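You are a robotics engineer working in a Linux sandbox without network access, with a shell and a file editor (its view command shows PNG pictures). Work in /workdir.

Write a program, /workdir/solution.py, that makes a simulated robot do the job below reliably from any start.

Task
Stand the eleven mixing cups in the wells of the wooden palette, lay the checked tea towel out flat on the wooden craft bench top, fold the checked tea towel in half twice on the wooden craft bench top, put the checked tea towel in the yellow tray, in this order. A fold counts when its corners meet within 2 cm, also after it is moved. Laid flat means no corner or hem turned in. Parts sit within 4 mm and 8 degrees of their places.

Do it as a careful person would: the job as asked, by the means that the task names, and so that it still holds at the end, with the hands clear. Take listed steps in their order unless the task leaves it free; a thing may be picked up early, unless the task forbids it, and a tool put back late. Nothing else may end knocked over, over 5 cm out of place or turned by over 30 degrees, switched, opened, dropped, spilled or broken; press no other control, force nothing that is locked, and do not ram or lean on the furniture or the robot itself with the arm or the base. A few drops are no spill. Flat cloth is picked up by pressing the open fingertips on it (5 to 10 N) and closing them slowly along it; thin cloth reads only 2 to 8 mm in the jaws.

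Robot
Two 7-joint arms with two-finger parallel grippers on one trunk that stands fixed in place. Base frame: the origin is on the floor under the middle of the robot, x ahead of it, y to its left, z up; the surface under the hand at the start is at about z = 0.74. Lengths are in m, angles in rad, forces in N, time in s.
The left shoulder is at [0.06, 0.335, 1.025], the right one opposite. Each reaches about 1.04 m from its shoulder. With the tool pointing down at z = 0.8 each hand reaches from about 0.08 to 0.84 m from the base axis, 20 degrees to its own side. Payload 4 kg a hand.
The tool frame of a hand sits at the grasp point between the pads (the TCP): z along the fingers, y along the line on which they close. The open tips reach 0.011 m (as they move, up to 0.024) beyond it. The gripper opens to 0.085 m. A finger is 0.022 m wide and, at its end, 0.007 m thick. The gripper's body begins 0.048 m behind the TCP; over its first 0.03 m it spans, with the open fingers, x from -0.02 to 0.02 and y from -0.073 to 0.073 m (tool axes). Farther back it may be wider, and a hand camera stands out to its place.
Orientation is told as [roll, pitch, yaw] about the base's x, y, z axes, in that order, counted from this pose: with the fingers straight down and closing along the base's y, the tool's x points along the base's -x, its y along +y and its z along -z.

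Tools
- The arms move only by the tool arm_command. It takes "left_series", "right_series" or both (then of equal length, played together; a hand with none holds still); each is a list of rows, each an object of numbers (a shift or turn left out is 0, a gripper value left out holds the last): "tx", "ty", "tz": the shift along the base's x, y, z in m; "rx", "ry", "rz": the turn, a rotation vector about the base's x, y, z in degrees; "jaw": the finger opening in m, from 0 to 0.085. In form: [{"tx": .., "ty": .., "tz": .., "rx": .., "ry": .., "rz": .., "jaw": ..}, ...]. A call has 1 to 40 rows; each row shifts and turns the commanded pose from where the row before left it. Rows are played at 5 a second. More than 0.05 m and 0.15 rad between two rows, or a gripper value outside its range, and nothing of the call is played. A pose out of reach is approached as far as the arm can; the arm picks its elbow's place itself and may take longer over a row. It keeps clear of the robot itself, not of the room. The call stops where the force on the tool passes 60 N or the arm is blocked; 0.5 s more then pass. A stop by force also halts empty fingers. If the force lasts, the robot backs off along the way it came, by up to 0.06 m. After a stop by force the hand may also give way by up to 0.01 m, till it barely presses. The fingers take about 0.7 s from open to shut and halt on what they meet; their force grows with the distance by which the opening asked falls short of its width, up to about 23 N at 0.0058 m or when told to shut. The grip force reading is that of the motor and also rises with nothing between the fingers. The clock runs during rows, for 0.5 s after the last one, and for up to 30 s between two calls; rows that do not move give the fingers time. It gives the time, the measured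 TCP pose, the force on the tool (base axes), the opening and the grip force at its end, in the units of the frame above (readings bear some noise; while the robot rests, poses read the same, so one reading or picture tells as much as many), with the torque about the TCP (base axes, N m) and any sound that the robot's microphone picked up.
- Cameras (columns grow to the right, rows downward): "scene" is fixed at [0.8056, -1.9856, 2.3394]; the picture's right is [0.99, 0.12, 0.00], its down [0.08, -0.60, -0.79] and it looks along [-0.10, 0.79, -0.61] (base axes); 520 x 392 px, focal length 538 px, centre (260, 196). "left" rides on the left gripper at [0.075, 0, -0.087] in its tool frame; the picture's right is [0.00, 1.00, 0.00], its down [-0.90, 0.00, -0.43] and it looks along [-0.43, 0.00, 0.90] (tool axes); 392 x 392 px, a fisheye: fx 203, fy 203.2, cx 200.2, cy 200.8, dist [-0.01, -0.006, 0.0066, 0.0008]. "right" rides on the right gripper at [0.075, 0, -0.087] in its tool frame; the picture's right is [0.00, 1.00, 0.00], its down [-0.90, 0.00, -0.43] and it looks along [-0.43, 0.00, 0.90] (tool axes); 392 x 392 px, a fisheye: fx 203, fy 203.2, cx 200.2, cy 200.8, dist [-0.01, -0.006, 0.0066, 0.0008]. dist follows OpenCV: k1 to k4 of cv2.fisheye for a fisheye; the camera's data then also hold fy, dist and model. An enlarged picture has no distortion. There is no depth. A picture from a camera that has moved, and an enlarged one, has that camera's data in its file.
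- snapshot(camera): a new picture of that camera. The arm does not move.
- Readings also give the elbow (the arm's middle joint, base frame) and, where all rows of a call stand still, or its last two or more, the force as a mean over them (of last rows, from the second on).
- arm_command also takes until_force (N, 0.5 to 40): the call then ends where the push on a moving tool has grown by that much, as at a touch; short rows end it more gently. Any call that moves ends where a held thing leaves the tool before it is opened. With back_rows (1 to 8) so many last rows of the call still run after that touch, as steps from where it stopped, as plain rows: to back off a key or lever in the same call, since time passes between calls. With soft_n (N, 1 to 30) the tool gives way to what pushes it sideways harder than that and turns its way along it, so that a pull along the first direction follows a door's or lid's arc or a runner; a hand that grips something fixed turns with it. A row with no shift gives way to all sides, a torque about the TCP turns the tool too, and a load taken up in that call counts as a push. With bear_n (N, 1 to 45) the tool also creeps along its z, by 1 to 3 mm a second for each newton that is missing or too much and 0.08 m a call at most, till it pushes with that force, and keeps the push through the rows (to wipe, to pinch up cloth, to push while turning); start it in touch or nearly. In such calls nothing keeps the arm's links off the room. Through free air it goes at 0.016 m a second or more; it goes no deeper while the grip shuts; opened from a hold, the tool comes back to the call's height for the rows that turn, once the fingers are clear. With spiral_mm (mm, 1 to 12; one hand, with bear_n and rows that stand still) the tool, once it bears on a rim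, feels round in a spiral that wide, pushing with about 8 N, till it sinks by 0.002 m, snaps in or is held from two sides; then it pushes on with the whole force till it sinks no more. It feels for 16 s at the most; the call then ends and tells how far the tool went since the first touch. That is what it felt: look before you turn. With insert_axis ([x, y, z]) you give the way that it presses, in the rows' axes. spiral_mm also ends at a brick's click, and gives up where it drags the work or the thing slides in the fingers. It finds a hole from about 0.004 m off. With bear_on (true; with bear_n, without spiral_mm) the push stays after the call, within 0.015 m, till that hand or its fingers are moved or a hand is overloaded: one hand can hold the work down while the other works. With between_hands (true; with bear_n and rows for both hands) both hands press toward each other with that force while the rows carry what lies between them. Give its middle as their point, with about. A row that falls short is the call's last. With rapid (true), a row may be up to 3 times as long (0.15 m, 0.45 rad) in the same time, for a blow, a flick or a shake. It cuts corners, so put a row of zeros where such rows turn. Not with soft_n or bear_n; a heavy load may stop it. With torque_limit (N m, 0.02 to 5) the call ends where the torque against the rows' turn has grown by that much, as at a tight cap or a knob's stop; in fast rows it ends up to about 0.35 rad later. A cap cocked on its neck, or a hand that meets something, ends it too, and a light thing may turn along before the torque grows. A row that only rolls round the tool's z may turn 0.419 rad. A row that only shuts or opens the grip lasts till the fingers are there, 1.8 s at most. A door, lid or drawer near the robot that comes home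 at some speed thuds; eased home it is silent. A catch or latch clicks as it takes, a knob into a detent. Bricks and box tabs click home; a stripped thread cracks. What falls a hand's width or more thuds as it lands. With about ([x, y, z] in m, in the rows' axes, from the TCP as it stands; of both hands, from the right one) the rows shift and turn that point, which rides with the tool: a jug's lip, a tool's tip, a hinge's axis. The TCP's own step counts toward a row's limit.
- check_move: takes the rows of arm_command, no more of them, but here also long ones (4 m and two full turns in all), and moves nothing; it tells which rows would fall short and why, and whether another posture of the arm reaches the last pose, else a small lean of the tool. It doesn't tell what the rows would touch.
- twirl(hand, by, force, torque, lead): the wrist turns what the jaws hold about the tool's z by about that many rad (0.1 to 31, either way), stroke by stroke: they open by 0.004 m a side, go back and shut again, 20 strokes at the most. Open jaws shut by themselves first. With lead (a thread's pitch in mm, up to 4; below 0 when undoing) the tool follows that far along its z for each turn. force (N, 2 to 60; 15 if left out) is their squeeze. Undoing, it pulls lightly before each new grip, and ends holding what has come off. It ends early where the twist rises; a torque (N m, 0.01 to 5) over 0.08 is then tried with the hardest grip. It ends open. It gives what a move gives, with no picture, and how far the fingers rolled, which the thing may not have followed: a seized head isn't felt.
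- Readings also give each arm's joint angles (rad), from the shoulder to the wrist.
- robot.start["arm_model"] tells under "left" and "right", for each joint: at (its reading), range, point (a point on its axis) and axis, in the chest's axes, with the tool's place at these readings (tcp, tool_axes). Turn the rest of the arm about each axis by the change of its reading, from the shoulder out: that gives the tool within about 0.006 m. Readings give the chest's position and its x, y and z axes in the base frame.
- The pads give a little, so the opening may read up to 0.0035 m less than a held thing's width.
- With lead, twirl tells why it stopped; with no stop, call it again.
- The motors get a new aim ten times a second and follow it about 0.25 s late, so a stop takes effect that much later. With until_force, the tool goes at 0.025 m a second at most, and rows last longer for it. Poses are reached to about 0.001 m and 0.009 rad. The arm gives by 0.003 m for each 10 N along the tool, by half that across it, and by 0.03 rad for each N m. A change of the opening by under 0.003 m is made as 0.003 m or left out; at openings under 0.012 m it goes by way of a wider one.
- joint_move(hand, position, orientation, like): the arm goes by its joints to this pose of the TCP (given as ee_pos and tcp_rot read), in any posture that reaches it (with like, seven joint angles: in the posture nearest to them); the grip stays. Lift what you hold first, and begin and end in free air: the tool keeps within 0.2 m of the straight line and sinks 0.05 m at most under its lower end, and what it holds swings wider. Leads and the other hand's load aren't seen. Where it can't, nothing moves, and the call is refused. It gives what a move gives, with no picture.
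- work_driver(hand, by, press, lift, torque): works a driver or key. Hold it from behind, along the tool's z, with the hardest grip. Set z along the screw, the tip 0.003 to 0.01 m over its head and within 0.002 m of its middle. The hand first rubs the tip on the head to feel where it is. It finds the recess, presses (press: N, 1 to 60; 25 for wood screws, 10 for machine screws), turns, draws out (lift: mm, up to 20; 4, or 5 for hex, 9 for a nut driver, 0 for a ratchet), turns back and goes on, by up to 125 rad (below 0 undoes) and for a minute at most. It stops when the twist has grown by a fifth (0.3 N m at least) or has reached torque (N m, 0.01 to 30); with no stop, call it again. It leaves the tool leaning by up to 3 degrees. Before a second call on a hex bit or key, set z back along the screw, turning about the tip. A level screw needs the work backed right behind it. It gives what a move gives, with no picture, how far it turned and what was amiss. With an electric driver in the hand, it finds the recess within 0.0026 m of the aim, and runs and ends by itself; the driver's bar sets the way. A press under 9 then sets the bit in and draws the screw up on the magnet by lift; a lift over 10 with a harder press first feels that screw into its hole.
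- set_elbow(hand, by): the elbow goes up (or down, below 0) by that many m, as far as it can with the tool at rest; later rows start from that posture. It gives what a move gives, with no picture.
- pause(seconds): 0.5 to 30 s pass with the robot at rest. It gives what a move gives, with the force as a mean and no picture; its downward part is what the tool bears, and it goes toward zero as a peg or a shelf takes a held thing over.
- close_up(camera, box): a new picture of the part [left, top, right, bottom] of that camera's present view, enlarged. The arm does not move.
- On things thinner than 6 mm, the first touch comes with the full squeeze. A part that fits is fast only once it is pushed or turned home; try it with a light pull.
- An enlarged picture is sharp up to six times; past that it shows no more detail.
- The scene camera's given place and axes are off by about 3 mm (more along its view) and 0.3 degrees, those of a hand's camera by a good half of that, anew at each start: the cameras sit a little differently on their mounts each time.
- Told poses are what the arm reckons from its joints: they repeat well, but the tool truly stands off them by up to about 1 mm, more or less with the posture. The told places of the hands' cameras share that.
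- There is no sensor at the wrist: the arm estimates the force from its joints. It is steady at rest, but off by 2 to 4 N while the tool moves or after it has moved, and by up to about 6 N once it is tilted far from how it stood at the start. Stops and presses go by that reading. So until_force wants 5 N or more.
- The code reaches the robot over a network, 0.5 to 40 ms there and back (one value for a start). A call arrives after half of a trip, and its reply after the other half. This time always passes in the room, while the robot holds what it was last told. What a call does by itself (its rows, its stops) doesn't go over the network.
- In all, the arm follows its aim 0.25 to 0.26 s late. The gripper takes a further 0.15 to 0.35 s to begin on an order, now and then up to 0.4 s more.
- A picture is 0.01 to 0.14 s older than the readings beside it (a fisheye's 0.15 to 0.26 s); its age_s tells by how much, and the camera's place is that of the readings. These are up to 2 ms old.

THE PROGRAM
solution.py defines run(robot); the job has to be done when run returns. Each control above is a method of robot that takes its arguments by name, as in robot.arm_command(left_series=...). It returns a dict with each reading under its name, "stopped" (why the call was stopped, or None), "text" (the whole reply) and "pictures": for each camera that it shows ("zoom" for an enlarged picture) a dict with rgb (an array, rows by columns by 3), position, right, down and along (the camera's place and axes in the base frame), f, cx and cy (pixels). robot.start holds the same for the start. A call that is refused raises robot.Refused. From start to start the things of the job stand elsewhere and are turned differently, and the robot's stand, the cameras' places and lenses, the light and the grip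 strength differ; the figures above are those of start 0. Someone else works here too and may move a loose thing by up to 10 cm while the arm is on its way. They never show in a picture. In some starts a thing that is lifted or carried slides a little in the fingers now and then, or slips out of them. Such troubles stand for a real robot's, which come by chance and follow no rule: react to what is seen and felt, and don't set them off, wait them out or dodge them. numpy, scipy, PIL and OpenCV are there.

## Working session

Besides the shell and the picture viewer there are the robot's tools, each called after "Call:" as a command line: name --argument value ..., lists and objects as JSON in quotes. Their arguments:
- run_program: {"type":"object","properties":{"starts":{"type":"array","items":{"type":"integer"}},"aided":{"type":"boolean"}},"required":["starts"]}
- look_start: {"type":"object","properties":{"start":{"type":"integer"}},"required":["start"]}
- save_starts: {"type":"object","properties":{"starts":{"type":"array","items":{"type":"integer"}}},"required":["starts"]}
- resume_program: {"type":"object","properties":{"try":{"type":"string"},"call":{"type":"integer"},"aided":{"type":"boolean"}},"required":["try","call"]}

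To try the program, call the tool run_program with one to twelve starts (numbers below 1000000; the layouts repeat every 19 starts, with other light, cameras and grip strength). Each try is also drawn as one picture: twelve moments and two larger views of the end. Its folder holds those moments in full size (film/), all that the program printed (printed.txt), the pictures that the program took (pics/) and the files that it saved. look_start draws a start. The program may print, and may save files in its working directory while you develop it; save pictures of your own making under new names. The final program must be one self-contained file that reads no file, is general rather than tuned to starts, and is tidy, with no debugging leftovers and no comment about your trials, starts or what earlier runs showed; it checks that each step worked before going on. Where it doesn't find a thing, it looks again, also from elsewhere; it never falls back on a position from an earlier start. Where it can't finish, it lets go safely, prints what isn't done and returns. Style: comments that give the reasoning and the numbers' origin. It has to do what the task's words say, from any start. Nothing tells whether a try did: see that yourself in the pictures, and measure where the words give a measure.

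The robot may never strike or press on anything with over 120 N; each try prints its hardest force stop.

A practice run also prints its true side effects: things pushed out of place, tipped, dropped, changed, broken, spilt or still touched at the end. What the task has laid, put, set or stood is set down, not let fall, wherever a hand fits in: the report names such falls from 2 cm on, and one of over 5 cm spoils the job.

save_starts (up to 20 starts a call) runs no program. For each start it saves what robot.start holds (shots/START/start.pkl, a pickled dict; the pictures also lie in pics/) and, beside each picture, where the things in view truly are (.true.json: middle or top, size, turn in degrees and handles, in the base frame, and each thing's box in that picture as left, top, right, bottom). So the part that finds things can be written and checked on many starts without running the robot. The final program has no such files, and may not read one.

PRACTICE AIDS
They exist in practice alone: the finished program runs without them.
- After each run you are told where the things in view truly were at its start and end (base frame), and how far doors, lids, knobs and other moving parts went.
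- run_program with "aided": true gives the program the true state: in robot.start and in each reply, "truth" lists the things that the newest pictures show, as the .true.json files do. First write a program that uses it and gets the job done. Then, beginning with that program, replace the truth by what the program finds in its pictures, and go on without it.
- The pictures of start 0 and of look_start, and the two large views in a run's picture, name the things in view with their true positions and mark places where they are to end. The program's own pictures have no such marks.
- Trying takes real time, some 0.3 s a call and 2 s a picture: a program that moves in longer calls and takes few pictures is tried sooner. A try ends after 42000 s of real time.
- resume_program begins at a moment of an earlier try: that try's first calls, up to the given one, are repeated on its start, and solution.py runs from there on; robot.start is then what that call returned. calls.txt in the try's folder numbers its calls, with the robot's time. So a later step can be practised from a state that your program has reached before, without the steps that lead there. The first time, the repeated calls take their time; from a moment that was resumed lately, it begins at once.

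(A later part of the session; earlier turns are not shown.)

```bash
cd /workdir && cat src/p0* src/p1* && cat dev/build.py dev/y7.py
```

```text
"""Stand eleven mixing cups in a palette, then spread, fold and put away a tea towel.

Everything is found with the two hand cameras: the scene camera stands somewhere else at
each start and may see next to nothing. Their pictures are projected onto level planes of
known height, which gives metric top views without any depth.

Lengths are in m, forces in N and angles in degrees, unless a comment says otherwise.
"""
import itertools
from contextlib import suppress
from dataclasses import dataclass, replace
from functools import cached_property

import cv2
import numpy as np
from scipy import ndimage
from scipy.optimize import least_squares, minimize
from scipy.spatial.transform import Rotation

HANDS = ("left", "right")
SIDE = {"left": 1, "right": -1}
OTHER = {"left": "right", "right": "left"}
UP = np.array([0.0, 0.0, 1.0])
BENCH_Z = 0.74  # from the robot's data sheet


class Trouble(Exception):
    """A step did not go as planned; the caller may look again and retry."""


class Slipped(Trouble):
    """What a hand held has left its fingers."""


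class OutOfSight(Trouble):
    """A picture does not show what it was taken for."""


def report(trouble):
    print(f"Trying again, because {trouble}.")
    log('TROUBLE', trouble)  # DEV


def unit(vector):
    vector = np.asarray(vector, float)
    return vector / max(np.linalg.norm(vector), 1e-12)


def direction(angle):
    """The level unit vector at this angle from the base's x."""
    return np.array([np.cos(np.radians(angle)), np.sin(np.radians(angle))])


def bearing(vector):
    return float(np.degrees(np.arctan2(vector[1], vector[0])))


def wrap(angle, about=0.0, period=360.0):
    """The equivalent of an angle that lies nearest to `about`."""
    return about + (angle - about + period / 2) % period - period / 2


def cross(a, b):
    return a[0] * b[1] - a[1] * b[0]


def at_height(xy, z):
    xy = np.asarray(xy, float)[..., :2]
    return np.concatenate([xy, np.full(xy.shape[:-1] + (1,), z)], axis=-1)


def climb(score, start, steps):
    """The parameters near `start` at which a score is highest; `steps` are the first strides."""
    simplex = np.vstack([np.zeros(len(steps)), np.eye(len(steps))])
    best = minimize(lambda x: -score(start + x * steps), simplex[0], method="Nelder-Mead",
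                    options={"initial_simplex": simplex, "xatol": 0.03, "fatol": 1.0})
    return start + best.x * steps
# ----------------------------------------------------------------------------------------
# Arms
#
# A pose is [x, y, z, heading, lean about x, lean about y] of the TCP. With no lean the
# fingers point down, the camera sits towards the heading and the jaws close across it.
# The heading is never wrapped, so a path cannot wind the wrist the wrong way round.
# ----------------------------------------------------------------------------------------

SHOULDER = {hand: np.array([0.06, 0.335 * SIDE[hand], 1.025]) for hand in HANDS}
UPPER_ARM, FOREARM, WRIST_TO_TCP = 0.421, 0.314, 0.310  # between the arm model's joints
WRIST_SPANS = 0.265, 0.722  # shoulder to wrist; the elbow's range allows 0.244 to 0.735
FINGER_WIDTH, FINGER_THICKNESS, JAW_MAX = 0.022, 0.007, 0.085
CAMERA_IN_TOOL = np.array([0.075, 0.0, -0.087])
ROW_KEYS = ("tx", "ty", "tz", "rx", "ry", "rz")
ROW_SHIFT, ROW_TURN, CALL_ROWS = 0.04, 8.3, 40  # inside arm_command's limits


def tip_length(opening):
    """How far the fingertips reach beyond the TCP: they swing on an arc, fitted to the
    data sheet's 0.024 m when shut and 0.011 m when open."""
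    return 0.024 - 0.055 + np.sqrt(0.055 ** 2 - (opening / 2 - 0.007) ** 2)


SHUT_TIP = (0.0, 0.0, tip_length(0.0))


def tool_axes(pose):
    lean = Rotation.from_rotvec([pose[4], pose[5], 0.0], degrees=True)
    turn = Rotation.from_euler("z", pose[3], degrees=True)
    return (lean * turn).as_matrix() @ np.diag([1.0, -1.0, -1.0])


def tool_pose(point, heading, lean=0.0, towards=None, offset=(0.0, 0.0, 0.0)):
    """The pose that puts `offset` (tool frame) at `point`, with the fingers swung by `lean`
    from straight down towards a bearing (by default the heading)."""
    x, y = lean * direction(heading if towards is None else towards)
    pose = np.array([0.0, 0.0, 0.0, heading, y, -x])
    pose[:3] = np.asarray(point, float) - tool_axes(pose) @ np.asarray(offset, float)
    return pose


def pose_of(position, axes, near_heading):
    """The pose that has these tool axes."""
    up = -axes[:, 2]
    lean = unit([-up[1], up[0], 0.0]) * np.arccos(np.clip(up[2], -1.0, 1.0))
    heading = bearing(Rotation.from_rotvec(-lean).apply(axes[:, 0]))
    return np.array([*position, wrap(heading, near_heading), *np.degrees(lean[:2])])


def shifted(pose, x=0.0, y=0.0, z=0.0):
    return pose + np.array([x, y, z, 0.0, 0.0, 0.0])


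def azimuth(hand, point):
    """The heading at which the last joint is in the middle of its range."""
    return bearing(np.asarray(point)[:2] - SHOULDER[hand][:2])


def wrist_offset(hand, pose):
    return pose[:3] - WRIST_TO_TCP * tool_axes(pose)[:, 2] - SHOULDER[hand]


def elbow_offset(wrist):
    """Where the elbow is when it points upward; both as seen from the shoulder."""
    span, along = np.linalg.norm(wrist), unit(wrist)
    cosine = min((UPPER_ARM ** 2 + span ** 2 - FOREARM ** 2) / (2 * UPPER_ARM * span), 1.0)
    return UPPER_ARM * (cosine * along + np.sqrt(1 - cosine ** 2) * unit(UP - along[2] * along))


def wrist_angles(hand, pose):
    """With the elbow up: how far the wrist is bent, and how far its last joint is turned."""
    wrist = wrist_offset(hand, pose)
    x, y, z = unit(wrist - elbow_offset(wrist)) @ tool_axes(pose)
    return bearing((z, np.hypot(x, y))), wrap(bearing((x, y)), pose[3] - azimuth(hand, pose))


def in_reach(hand, pose):
    """Whether elbow and wrist stay short of their ends; the wrist's is at 117 degrees."""
    span = np.linalg.norm(wrist_offset(hand, pose))
    return WRIST_SPANS[0] < span < WRIST_SPANS[1] and wrist_angles(hand, pose)[0] < 109


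def clearance(poses):
    """The gap between the two arms, whose own guard lets the cameras touch. Each arm is a
    chain of balls of 0.045 m radius; the one for the camera reaches 0.095 m from the axis."""
    balls = []
    for hand, pose in poses.items():
        wrist = wrist_offset(hand, pose)
        palm, camera = pose[:3] + [[0.0, 0.0, -0.05], [0.05, 0.0, -0.1]] @ tool_axes(pose).T
        joints = [palm, SHOULDER[hand] + wrist, SHOULDER[hand] + elbow_offset(wrist), SHOULDER[hand]]
        balls.append(np.vstack([camera, *(np.linspace(a, b, 12) for a, b in zip(joints, joints[1:]))]))
    return np.linalg.norm(balls[0][:, None] - balls[1], axis=-1).min() - 2 * 0.045


def drawn_in(hand, pose):
    """The nearest pose that the elbow's range allows: the straight way between two poses in
    reach may leave it."""
    wrist = wrist_offset(hand, pose)
    return shifted(pose, *(unit(wrist) * np.clip(np.linalg.norm(wrist), *WRIST_SPANS) - wrist))


def reaching_pose(hand, point, heading, offset):
    """A pose in free air, leaning away from the shoulder no more than the reach demands."""
    for lean in sorted(range(-40, 65, 5), key=abs):
        pose = tool_pose(point, heading, lean, azimuth(hand, point), offset)
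        if in_reach(hand, pose):
            return pose
    raise Trouble(f"the {hand} hand cannot reach {np.round(point, 2)}")


class Arms:
    """Absolute moves on top of arm_command's relative rows."""

    def __init__(self, robot):
        self.robot = robot
        self.readings = robot.start
        self.aim = {}      # the commanded pose, which the robot does not tell
        self.samples = {}  # how many readings that estimate rests on
        self.still = True
        if "t" not in self.readings: self.readings = robot.pause(seconds=0.5)  # DEV
        for hand in HANDS:
            self.resync(hand, 0.0)

    def call(self, control, **arguments):
        try:
            reply = getattr(self.robot, control)(**arguments)
        except self.robot.Refused as refusal:
            raise Trouble(f"{control} was refused: {refusal}") from refusal
        if "t" in reply:
            self.readings, self.still = reply, control == "pause"
        dev_call(control, arguments, reply)  # DEV
        return reply

    @property
    def time(self):
        return self.readings["t"]

    def opening(self, hand):
        return self.readings[f"{hand}_gripper_width"]

    def force(self, hand):
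        return np.array(self.readings[f"{hand}_wrist_force"])

    def pose(self, hand, near_heading=None):
        """The measured pose."""
        told = Rotation.from_euler("xyz", self.readings[f"{hand}_tcp_rot"]).as_matrix()
        return pose_of(self.readings[f"{hand}_ee_pos"], told @ np.diag([-1.0, 1.0, -1.0]),
                       self.aim[hand][3] if near_heading is None else near_heading)

    def resync(self, hand, near_heading=None):
        self.aim[hand] = self.pose(hand, near_heading)
        self.samples[hand] = 0

    def rows(self, paths, shift, turn):
        """Rows through the hands' waypoints, in step, and the pose that each row aims at."""
        aims = {hand: [self.aim[hand]] for hand in paths}
        for waypoints in zip(*(np.atleast_2d(path) for path in paths.values())):
            legs = [goal - aims[hand][-1] for hand, goal in zip(paths, waypoints)]
            need = max(max(np.linalg.norm(leg[:3]) / shift,
                           (abs(leg[3]) + np.linalg.norm(leg[4:])) / turn) for leg in legs)
            for hand, goal in zip(paths, waypoints):
                poses = np.linspace(aims[hand][-1], goal, int(need) + 2)[1:]
                aims[hand].extend(drawn_in(hand, pose) for pose in poses)
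        rows = {hand: [] for hand in paths}
        for hand, poses in aims.items():
            for a, b in zip(poses, poses[1:]):
                swing = Rotation.from_matrix(tool_axes(b) @ tool_axes(a).T)
                values = [*(b - a)[:3], *swing.as_rotvec(degrees=True)]
                rows[hand].append(dict(zip(ROW_KEYS, map(float, values))))
        return rows, aims

    def can_move(self, paths):
        rows, _ = self.rows(paths, 0.3, 45.0)
        reply = self.call("check_move", **{f"{hand}_series": rows[hand] for hand in paths})
        return not any("would fall short" in key for key in reply)

    def move(self, paths, jaw=(), step=ROW_SHIFT, rapid=False, **options):
        """Take each hand through its waypoints. Returns False if until_force ended the
        move, and raises Trouble if anything else kept a hand from arriving."""
        # Rapid rows turn no faster than others, since that would swing the elbow out.
        rows, aims = self.rows(paths, 2.5 * step if rapid else step, ROW_TURN)
        if rapid:
            options["rapid"] = True
            for hand in paths:
                self.raise_elbow(hand)
        for hand in paths:
            widths = jaw.get(hand, ()) if isinstance(jaw, dict) else jaw
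            for row, width in zip(rows[hand], np.atleast_1d(widths)):
                row["jaw"] = float(width)
        for first in range(0, len(next(iter(rows.values()))), CALL_ROWS):
            part = {f"{hand}_series": rows[hand][first:first + CALL_ROWS] for hand in paths}
            reply = self.call("arm_command", **part, **options)
            why = reply["stopped"] or next((f"{key}: {reply[key]}" for key in reply
                                            if "out of reach" in key), None)
            if why:
                for hand in paths:
                    passed = np.array(aims[hand][first:first + CALL_ROWS + 1])[:, 3]
                    self.resync(hand, (passed.min() + passed.max()) / 2)
                if "as much as was asked" in why:
                    return False
                raise (Slipped if "left the tool" in why else Trouble)(why)
        for hand in paths:
            if "bear_n" in options:  # the tool has crept off the path
                self.samples[hand] = 0
            # Readings scatter by 1 mm about the commanded pose, so they are averaged.
            goal = aims[hand][-1]
            self.samples[hand] = min(self.samples[hand] + 1, 6)
            self.aim[hand] = goal + (self.pose(hand, goal[3]) - goal) / self.samples[hand]
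        return True

    def elbow_drift(self, hand):
        """The elbow drifts as the arm picks its own posture, and a wall may stand 0.2 m beside it."""
        upright = SHOULDER[hand] + elbow_offset(wrist_offset(hand, self.pose(hand)))
        return np.linalg.norm(self.readings[f"{hand}_elbow"] - upright)

    def raise_elbow(self, hand, tolerance=0.08):
        if self.elbow_drift(hand) > tolerance:
            log('  elbow', hand, self.elbow_drift(hand))  # DEV
            self.call("set_elbow", hand=hand, by=0.1)

    def shift(self, hands, x=0.0, y=0.0, z=0.0, **options):
        return self.move({hand: shifted(self.aim[hand], x, y, z) for hand in hands}, **options)

    def set_jaws(self, hands, *widths, **options):
        """One standing row for each of the widths."""
        rows = [{"jaw": float(width)} for width in widths]
        reply = self.call("arm_command", **{f"{hand}_series": rows for hand in hands}, **options)
        if options or reply["stopped"]:
            for hand in hands:
                self.resync(hand)

    def settle(self):
        """Pictures are 0.25 s old, and that long before a move ends the hand is still under way."""
        if not self.still:
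            self.call("pause", seconds=0.7)

    def is_contorted(self, hand):
        """Whether the wrist has bent through straight, which turns its range round, or the elbow
        is so far down that the shoulder may be at the end of its range."""
        return np.cos(self.readings[f"{hand}_joint angles"][4]) < -0.5 or self.elbow_drift(hand) > 0.15

    def go_home(self, hand):
        """Into a known posture, elbow up and every rolling joint near the middle of its
        range: the arms may start with the wrist wound almost to either of its ends."""
        self.call("joint_move", hand=hand, position=[0.42, 0.335 * SIDE[hand], 1.08],
                  orientation=[0.0, 0.0, np.pi], like=[0.0, 0.2, 0.0, 1.6, 0.0, 1.3, 0.0])
        self.resync(hand, 0.0)
import sys,glob
parts=[open(f).read().strip('\n') for f in sorted(glob.glob('/workdir/src/p*.py'))]
s='\n\n\n'.join(parts)+'\n'
if sys.argv[1:]==['final']:
    s=''.join(l for l in s.splitlines(True) if not l.rstrip().endswith('# DEV'))
else:
    open('/workdir/dev/sol.py','w').write(s+open('/workdir/dev/hooks.py').read().replace("open('log.txt','a',buffering=1)","__import__('sys').stdout"))
    s+=open('/workdir/dev/hooks.py').read()+''.join(open(f).read() for f in sys.argv[1:])
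compile(s,'solution.py','exec')
open('/workdir/solution.py','w').write(s)

# towel only on the layouts with no cup in the lane (starts >= 600), else the whole job
_run=run
def run(robot):
    import traceback
    DEV['budget']=BUDGET
    try:
        if START>=600 and START%19 in (1,2,4,5,6,8,9,11,16,18):
            eyes=Eyes(Arms(robot))
            for h in HANDS[::-1]: eyes.arms.go_home(h); eyes.balance(h)
            eyes.arms.move({"left": resting_pose("left")}, rapid=True)
            board,view=find_board(eyes)
            DEV['towel']=TowelJob(eyes,board,near_edge(view),set()); DEV['towel'].do()
        else: _run(robot)
        log('DONE')
    except OutOfTime: log('END budget')
    except Exception: log('CRASH',traceback.format_exc()); raise
BUDGET=3200
```

```bash
cd /workdir && cat src/p7*
```

```text
# ----------------------------------------------------------------------------------------
# Handling the towel
# ----------------------------------------------------------------------------------------

PINCH_FORCE = 9       # the upper end of the 5 to 10 N that flat cloth wants
PLEAT_OPENING = 0.04  # a narrower pinch raises too little cloth, a wider one bunches it
CORNER_INSET = 0.035  # a corner pinched within 2.5 cm of its point may stay creased for good
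LEAST_SPAN = 0.21     # at 0.185 m the two cameras touch
LEAST_CLEARANCE = 0.015
HEM_FLAP = 0.052      # from the hem to the inner finger; the outer one is just on the cloth


@dataclass
class Lane:
    """The free strip of bench between the board and the tray."""
    edge_x: float
    right_y: float
    tray: Rectangle

    @property
    def left_y(self):
        return self.tray.corners[:, 1].min()

    @property
    def middle(self):
        return np.array([self.place(TOWEL_LENGTH)[0], (self.right_y + self.left_y) / 2])

    def place(self, depth):
        """Where the flat towel's centre belongs if it measures `depth` along x: clear of the
        bench's edge, the board and the robot, and where either hand reaches its far hem."""
        spare = (TOWEL_LENGTH - depth) / 4
        return np.array([max(self.edge_x + 0.025, 0.36) + spare + depth / 2,
                         max(self.right_y + 0.04 + TOWEL_LENGTH / 2, -0.01)])

    def has_room(self, point):
        """Whether a finger can come down here, on the bench or in the tray."""
        in_lane = self.right_y + 0.01 < point[1] < self.left_y + 0.1 and point[0] > self.edge_x + 0.008
        from_tray = self.tray.outside(point)
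        return from_tray < -0.018 or (in_lane and from_tray > 0.015)


@dataclass
class Grip:
    """Where a hand pinches up a pleat."""
    hand: str
    point: np.ndarray
    along: np.ndarray   # the pleat's direction; the cloth hangs straight if it faces the other hand
    inward: np.ndarray  # from the hem into the cloth; zero where there is no hem to go by
    opening: float
    flap: float = 0.0   # the cloth between the hem and the inner finger
    heading: float = None  # if the hand is to keep it; else it turns to face the other hand
    lean: int = 0       # towards the heading, as far as the reach allows
    twist: float = 0.0  # added to the heading while it pinches
    top: float = 0.0    # how high the cloth may be piled there
    travel: tuple = (0.0, 0.0)  # how far it is to slide, for which it needs reach too

    @classmethod
    def on_hem(cls, hand, hem_point, along, cloth_point, opening, flap):
        """One finger behind the other as seen from the hem."""
        inward = np.sign(cross(along, cloth_point - hem_point)) * direction(bearing(along) + 90)
        return cls(hand, hem_point + (flap - opening / 2) * inward, along, inward, opening, flap)

    @classmethod
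    def on_tip(cls, hand, tip, inward, depth=0.055, opening=0.055):
        """Crosswise, this far in from a tip. Wide open, it takes hold of any number of layers."""
        return cls(hand, tip.point + depth * inward, inward, np.zeros(2), opening, top=0.1 * depth)

    @classmethod
    def on_corner(cls, hand, corner, inset):
        if not corner.real:
            return cls.on_tip(hand, corner, corner.inward, 0.05)
        along, across = corner.hems
        return cls.on_hem(hand, corner.point + inset * along, along, corner.point + across,
                          PLEAT_OPENING, HEM_FLAP)

    def fingers(self):
        """Where the two open tips come down."""
        out = (self.opening + FINGER_THICKNESS) / 2 * direction(bearing(self.along) + self.twist + 90)
        return self.point + [out, -out]

    def headings(self):
        """The heading for pinching, and the one that turns the pleat to the other hand. The
        camera goes on the inner side unless the wrist's range of 175 degrees forbids it."""
        if self.heading is not None:
            return self.heading + self.twist, self.heading
        for flip in (0, 180):
            facing = (flip - 90) * SIDE[self.hand]
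            heading = wrap(bearing(self.along) + flip, facing)
            if abs(heading - azimuth(self.hand, self.point)) < 155:
                break
        return heading, facing

    def pose(self, height):
        """With the open tips this high over the bench. Both tips must press alike, so the hand
        may lean only about the line on which they close."""
        heading = self.headings()[0]
        for lean in sorted(range(-30, 35, 5), key=lambda lean: abs(lean - self.lean)):
            z = BENCH_Z + height + FINGER_WIDTH / 2 * abs(direction(lean)[1])
            pose = tool_pose(at_height(self.point, z), heading, lean, offset=(0, 0, tip_length(self.opening)))
            if in_reach(self.hand, pose) and in_reach(self.hand, shifted(pose, *self.travel)):
                return pose
        raise Trouble(f"the {self.hand} hand cannot pinch at {np.round(self.point, 2)}")


class Ridge:
    """A pleat right across the towel, which both hands move as one piece and lay along a way."""

    def __init__(self, grips, way):
        self.grips, self.way = grips, way
        self.middle = (grips[0].point + grips[1].point) / 2
        # It turns square to the way; in doubt so that the left hand comes to the left.
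        angle = wrap(bearing(grips[0].point - grips[1].point), 90)
        self.turn = wrap(bearing(way) + 90, 90 + 0.7 * (angle - 90), 180) - angle

    def pose(self, grip, middle, height, tilt=0.0, turned=1.0):
        """At a station: the middle between the fingertips, their height, how far the crest is
        tilted forwards, and how much of the turn is made."""
        turn = Rotation.from_euler("z", turned * self.turn, degrees=True)
        roll = Rotation.from_rotvec(tilt * np.cross(UP, at_height(self.way, 0)), degrees=True)
        heading = grip.heading + grip.twist * (height == 0)
        axes = (roll * turn).as_matrix() @ tool_axes(tool_pose(np.zeros(3), heading, grip.lean))
        corner = FINGER_WIDTH / 2 * abs(axes[2, 0])
        tip = at_height(middle, BENCH_Z + height + corner) + turn.apply(at_height(grip.point - self.middle, 0))
        return pose_of(tip - axes @ SHUT_TIP, axes, grip.heading + turned * self.turn)

    def paths(self, stations):
        return {grip.hand: [self.pose(grip, *station) for station in stations] for grip in self.grips}

    def can_follow(self, stations):
        """The last joint ends at 175 degrees, and it must spin where the wrist is nearly straight."""
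        for station in stations:
            poses = {grip.hand: self.pose(grip, *station) for grip in self.grips}
            bends, twists = np.transpose([wrist_angles(hand, pose) for hand, pose in poses.items()])
            if bends.min() < 10 or np.abs(twists).max() > 155 or clearance(poses) < LEAST_CLEARANCE \
                    or not all(in_reach(hand, pose) for hand, pose in poses.items()):
                return False
        return True


class ClothHands:
    """What the hands can do with the towel."""

    def __init__(self, eyes, lane):
        self.eyes, self.arms, self.lane = eyes, eyes.arms, lane
        self.held = {}
        self.track = lane.middle[1]  # the y between the hands while they hold the towel spread
        self.drawn = None  # the way in which it was drawn out, if one hand put it down last
        self.looking = None  # the hand whose camera took the last view

    def rest(self, hand):
        self.arms.move({hand: resting_pose(hand, -90 * SIDE[hand])}, rapid=True)

    def look(self, spot=None, height=0.43, z=CLOTH_Z):
        """A sharp top view of the whole towel, which is searched for if it is not at the spot.
        The right camera is the calibrated one, but only the left one gets over the tray."""
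        lane = self.lane
        search = [lane.place(TOWEL_LENGTH), lane.tray.centre, lane.middle - [0, 0.3], lane.middle + [0.2, 0]]
        spot = search.pop(0) if spot is None else spot
        for centrings in (2, 1, 0):
            view = None
            while view is None:
                hand = "left" if spot[1] > lane.left_y - 0.05 else "right"
                hand = OTHER[hand] if hand in self.held else hand
                poses = {hand: viewing_pose(hand, spot, height, -90 * SIDE[hand])}
                if not self.held:
                    poses[OTHER[hand]] = resting_pose(OTHER[hand], 90 * SIDE[hand])
                self.arms.move(poses, jaw=JAW_MAX, rapid=True)
                pictures = [self.eyes.snapshot(hand)]
                try:
                    view = TowelView(pictures, (lane.edge_x - 0.02, spot[1] - 0.4),
                                     (1.0, spot[1] + 0.4), lane.edge_x)
                except OutOfSight:
                    if self.held or not search:
                        raise
                    spot = search.pop(0)
            low, high = view.edge.min(axis=0) - 0.025, view.edge.max(axis=0) + 0.025
            if self.held or not centrings or not view.cut_off.any():
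                break
            spot = 0.85 * (low + high) / 2 + 0.15 * view.edge[view.cut_off].mean(axis=0)
        self.looking = hand
        pictures += self.eyes.tiles(hand, low, high, z)
        view = TowelView(pictures, low, high, lane.edge_x, z)
        dev_towel(view, pictures, lane)  # DEV
        return view

    def tip_height(self, view, corner, spot, height):
        """How high a corner's tip stands over the plane of the last view, or 0 if that does not
        show. The same camera looks at it again, from this high above another spot."""
        hand, low, high = self.looking, corner.point - 0.11, corner.point + 0.11
        aside = shifted(resting_pose(OTHER[hand], 90 * SIDE[hand]), y=-0.03 * SIDE[hand], z=0.05)
        self.arms.move({hand: viewing_pose(hand, spot, height, -90 * SIDE[hand]), OTHER[hand]: aside}, rapid=True)
        picture = self.eyes.close_up(hand, low, high, view.z)
        dump('tip', picture=picture, low=low, high=high, corner=corner.point, inward=corner.inward, z=view.z)  # DEV
        try:
            return view.tip_height(corner, TowelView([picture], low, high, self.lane.edge_x, view.z))
        except OutOfSight:
            log('  NO TIP')  # DEV
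            return 0.0

    def can_pinch(self, grips, onward=None):
        """Whether the hands can take these grips, and go on along paths."""
        try:
            paths = {grip.hand: [grip.pose(0.09), grip.pose(0.0)] for grip in grips}
        except Trouble:
            return False
        poses = {hand: resting_pose(hand, -90 * SIDE[hand]) for hand in HANDS}
        poses.update({hand: self.arms.aim[hand] for hand in self.held})
        poses.update({hand: path[-1] for hand, path in paths.items()})
        if clearance(poses) < LEAST_CLEARANCE:
            return False
        for hand, path in (onward or {}).items():
            paths[hand] += path
        fingers = np.vstack([grip.fingers() for grip in grips])
        return all(map(self.lane.has_room, fingers)) and self.arms.can_move(paths)

    def approach(self, grips):
        self.arms.move({grip.hand: grip.pose(0.09) for grip in grips}, rapid=True,
                       jaw={grip.hand: grip.opening for grip in grips})
        self.arms.move({grip.hand: [grip.pose(grip.top + height) for height in (0.025, 0.012, 0.005)]
                        for grip in grips})

    def slide(self, grips, *shifts):
        """Press the open tips on the cloth and slide it: it clings to them better than to the
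        bench. Each of the shifts holds one vector for each grip, counted from its start."""
        self.approach(grips)
        hands = [grip.hand for grip in grips]
        self.arms.set_jaws(hands, *[grips[0].opening] * 3, bear_n=6)
        self.arms.move({hand: [shifted(self.arms.aim[hand], *shift) for shift in path]
                        for hand, *path in zip(hands, *shifts)}, step=0.015, bear_n=6)
        log('slid', [self.arms.force(h) for h in hands])  # DEV
        self.arms.shift(hands, z=0.08)

    def press_tip(self, corner):
        """Stroke the shut fingers outwards over a corner whose tip stands up, and press it down."""
        hand = "left" if corner.point[1] > self.lane.middle[1] else "right"
        grip = Grip(hand, corner.point + 0.032 * corner.inward, direction(bearing(corner.inward) + 90),
                    np.zeros(2), 0.0, travel=-0.024 * corner.inward)
        log('== press', corner.point)  # DEV
        self.rest(OTHER[hand])
        if self.can_pinch([grip]):
            self.approach([grip])
            self.arms.shift([hand], *grip.travel, step=0.006)
            self.arms.set_jaws([hand], 0, 0, 0, bear_n=6)
            log('pressed', self.arms.force(hand), self.tip(hand))  # DEV
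            self.arms.shift([hand], z=0.08)

    def pinch(self, grips):
        """Press the open tips on the cloth and shut them slowly. At a hem the hand moves inward
        as they shut, so that the inner finger stands still and pins the towel where it lies."""
        arms = self.arms
        self.approach(grips)
        steps = round(max(grip.opening for grip in grips) / 0.005)
        pressing = 6 + round(max(grip.top for grip in grips) / 0.003)  # it creeps 3 mm a row
        series = {}
        for grip in grips:
            widths = np.linspace(grip.opening, 0, steps + 1)[1:]
            # A row without any shift would wait a second for the fingers.
            shift = at_height(grip.inward * grip.opening / 2 / steps, -0.0001)
            closing = [dict(zip(ROW_KEYS, shift.tolist()), jaw=width) for width in widths.tolist()]
            series[f"{grip.hand}_series"] = [{"jaw": grip.opening}] * pressing + closing + [{"jaw": 0}] * 3
        stopped = arms.call("arm_command", **series, bear_n=PINCH_FORCE)["stopped"]
        for grip in grips:
            arms.resync(grip.hand)
            self.held[grip.hand] = grip
        log('pinched', [(g.hand, g.point, arms.opening(g.hand), arms.force(g.hand), arms.aim[g.hand][2]) for g in grips])  # DEV
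        if stopped:
            self.let_go(grip.hand for grip in grips)
            raise Slipped(stopped)
        self.check_hold(0.0013)
        arms.shift([grip.hand for grip in grips], z=0.02, step=0.011)
        log('  lifted', [arms.opening(g.hand) for g in grips])  # DEV
        self.check_hold(0.0013)
        self.drawn = np.zeros(2)

    def check_hold(self, least=0.0005, hands=None):
        """Two layers keep the jaws 1.5 mm or more apart; empty, they read 0."""
        for hand in hands or self.held:
            if self.arms.opening(hand) < least:
                raise Slipped(f"the {hand} hand holds no cloth")

    def let_go(self, hands):
        hands = list(hands)
        self.arms.set_jaws(hands, 0.055)
        for hand in hands:
            self.held.pop(hand, None)
        self.arms.shift(hands, z=0.08, step=0.025)

    def holding_pose(self, hand, xy, height):
        return reaching_pose(hand, at_height(xy, BENCH_Z + height), self.held[hand].headings()[1], SHUT_TIP)

    def side_by_side(self, span, *stations):
        """Paths of both hands, a span apart, through stations given as (x, height)."""
        return {hand: [self.holding_pose(hand, (x, self.track + SIDE[hand] * span / 2), height)
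                       for x, height in stations] for hand in HANDS}

    def plan_ridge(self, orders, opening, way, stations, twist=0.0):
        """How to hold a ridge at its two ends, which may go to the left and right hand in any of
        the given orders: with the hands as upright as they can be if they are to take it through
        the stations without touching each other. Returns None if there is no way."""
        for leans in sorted(itertools.product(range(0, 40, 10), repeat=2), key=np.linalg.norm):
            for ends, flips in itertools.product(orders, itertools.product((1, -1), repeat=2)):
                grips = []
                for hand, point, lean, flip in zip(HANDS, ends, leans, flips):
                    along = flip * unit(np.mean(ends, axis=0) - point)
                    heading = wrap(bearing(along), azimuth(hand, point))
                    grips.append(Grip(hand, point, along, np.zeros(2), opening,
                                      heading=heading, lean=flip * lean, twist=twist))
                ridge = Ridge(grips, way)
                if ridge.can_follow([(ridge.middle, 0, 0, 0), *stations]) \
                        and self.can_pinch(grips, ridge.paths(stations)):
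                    log('  ridge', [(g.hand, g.point, round(g.heading), g.lean) for g in grips])  # DEV
                    return ridge
        return None

    def carry(self, ridge, stations):
        self.arms.move(ridge.paths(stations), step=0.02)
        log('  tips', [self.tip(h) for h in self.held], [self.arms.opening(h) for h in self.held]); log_towel('carried')  # DEV
        self.check_hold()

    def leave(self, ridge):
        """Open the jaws a little and draw them off forwards, so that the ridge tips over that way."""
        self.arms.set_jaws(HANDS, 0.03)
        self.held.clear()
        self.arms.move({hand: [shifted(self.arms.aim[hand], *ahead * ridge.way, up)
                               for ahead, up in ((0.04, 0.025), (0.06, 0.09))] for hand in HANDS}, step=0.015)

    def tip(self, hand):
        pose = self.arms.pose(hand)
        return pose[:3] + tool_axes(pose) @ SHUT_TIP

    def span(self):
        return np.linalg.norm(self.tip("left") - self.tip("right"))

    def diagonal(self, hand):
        """The far and the near end of a hand's longest way across the lane."""
        side, y = SIDE[hand], self.lane.middle[1]
        return np.array([[0.74, y - 0.13 * side], [max(self.lane.edge_x + 0.03, 0.33), y + 0.22 * side]])

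    def trail(self, hand):
        """Let the towel hang from one hand, so that a corner is lowest, and draw it across the
        lane on a shallow slope: friction rolls that corner out flat. Returns the way drawn."""
        start, end = self.diagonal(hand)
        clear = TOWEL_DIAGONAL + 0.01
        self.arms.move({hand: [self.holding_pose(hand, self.lane.middle, 0.3),
                               self.holding_pose(hand, start, clear)]})
        log_towel('hang')  # DEV
        self.arms.move({hand: [self.holding_pose(hand, start, clear - 0.06),
                               self.holding_pose(hand, (start + end) / 2, 0.28),
                               self.holding_pose(hand, end, 0.13)]}, step=0.035)
        self.check_hold()
        return start, end

    def put_down(self, hand):
        """Draw the towel out on the bench at its full length, and let go."""
        far, near = self.diagonal(hand)
        self.arms.move({hand: [self.holding_pose(hand, near, 0.34),
                               self.holding_pose(hand, far + 0.1 * (near - far), 0.03)]})
        self.let_go([hand])
        self.drawn = unit(far - near)

    def hang(self, way, span):
        """Lift the towel clear with both hands, at the place from which it will be laid. The
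        hands swing into line about their middle, so that they keep their distance."""
        middle = self.lane.middle[0]
        top = (middle - 0.24 if way > 0 else middle + 0.27, TOWEL_LENGTH)
        paths = self.side_by_side(span, (middle, 0.25), top)
        halfway = {hand: (self.arms.aim[hand] + paths[hand][0]) / 2 for hand in HANDS}
        apart = (halfway["left"] - halfway["right"])[:3]
        for hand in HANDS:
            paths[hand].insert(0, shifted(halfway[hand], *SIDE[hand] * (span * unit(apart) - apart) / 2))
        self.arms.move(paths)
        self.check_hold()

    def stretch(self, way):
        """Hang the towel and draw it taut; returns a span at which it is just slack again."""
        self.hang(way, max(self.span() - 0.015, LEAST_SPAN))
        more = (TOWEL_DIAGONAL - self.span()) / 2
        self.arms.move({hand: self.holding_pose(hand, self.tip(hand)[:2] + [0, SIDE[hand] * more], TOWEL_LENGTH)
                        for hand in HANDS}, step=0.005, until_force=6)
        log('  stretched', self.span(), self.arms.force('left'), self.arms.force('right')); log_towel()  # DEV
        self.check_hold()
        return max(self.span() - 0.012, LEAST_SPAN)

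    def draw_over_edge(self, span, depth):
        """Let the lower hem hang 4 cm below the bench top and draw it up over the near edge,
        which catches and opens a tip that is tucked under too tightly to roll out."""
        edge, low = self.lane.edge_x, depth - HEM_FLAP - 0.045
        out = (edge - 0.028, low + 0.07)
        drawing = self.side_by_side(span, out, (out[0], low), (edge + 0.035, low), (edge + 0.15, low + 0.01))
        if self.arms.can_move(drawing):
            log('== edge')  # DEV
            self.arms.move(self.side_by_side(span, out), step=0.02)
            self.check_hold()
            self.arms.move(drawing, step=0.01)

    def lay(self, way, span, depth, end):
        """Lay down the towel, which hangs `depth` low, while the hands move to x = `end`: away
        from the robot (way 1) or towards it (way -1)."""
        start, _, z = self.tip("left")
        if all(grip.flap for grip in self.held.values()):  # going back a little spreads the flap
            last = [(end + way * 0.02, 0.028), (end + way * 0.01, 0.012), (end - way * 0.008, 0.004)]
        else:  # a corner may dangle under a hand, and is not to be creased
            last = [(end - way * 0.03, 0.03), (end, 0.018)]
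        self.arms.move(self.side_by_side(span, (start, min(depth - 0.02, z - BENCH_Z)), *last), step=0.03)
        log_towel('laid')  # DEV
        self.check_hold()
        self.let_go(HANDS)
```

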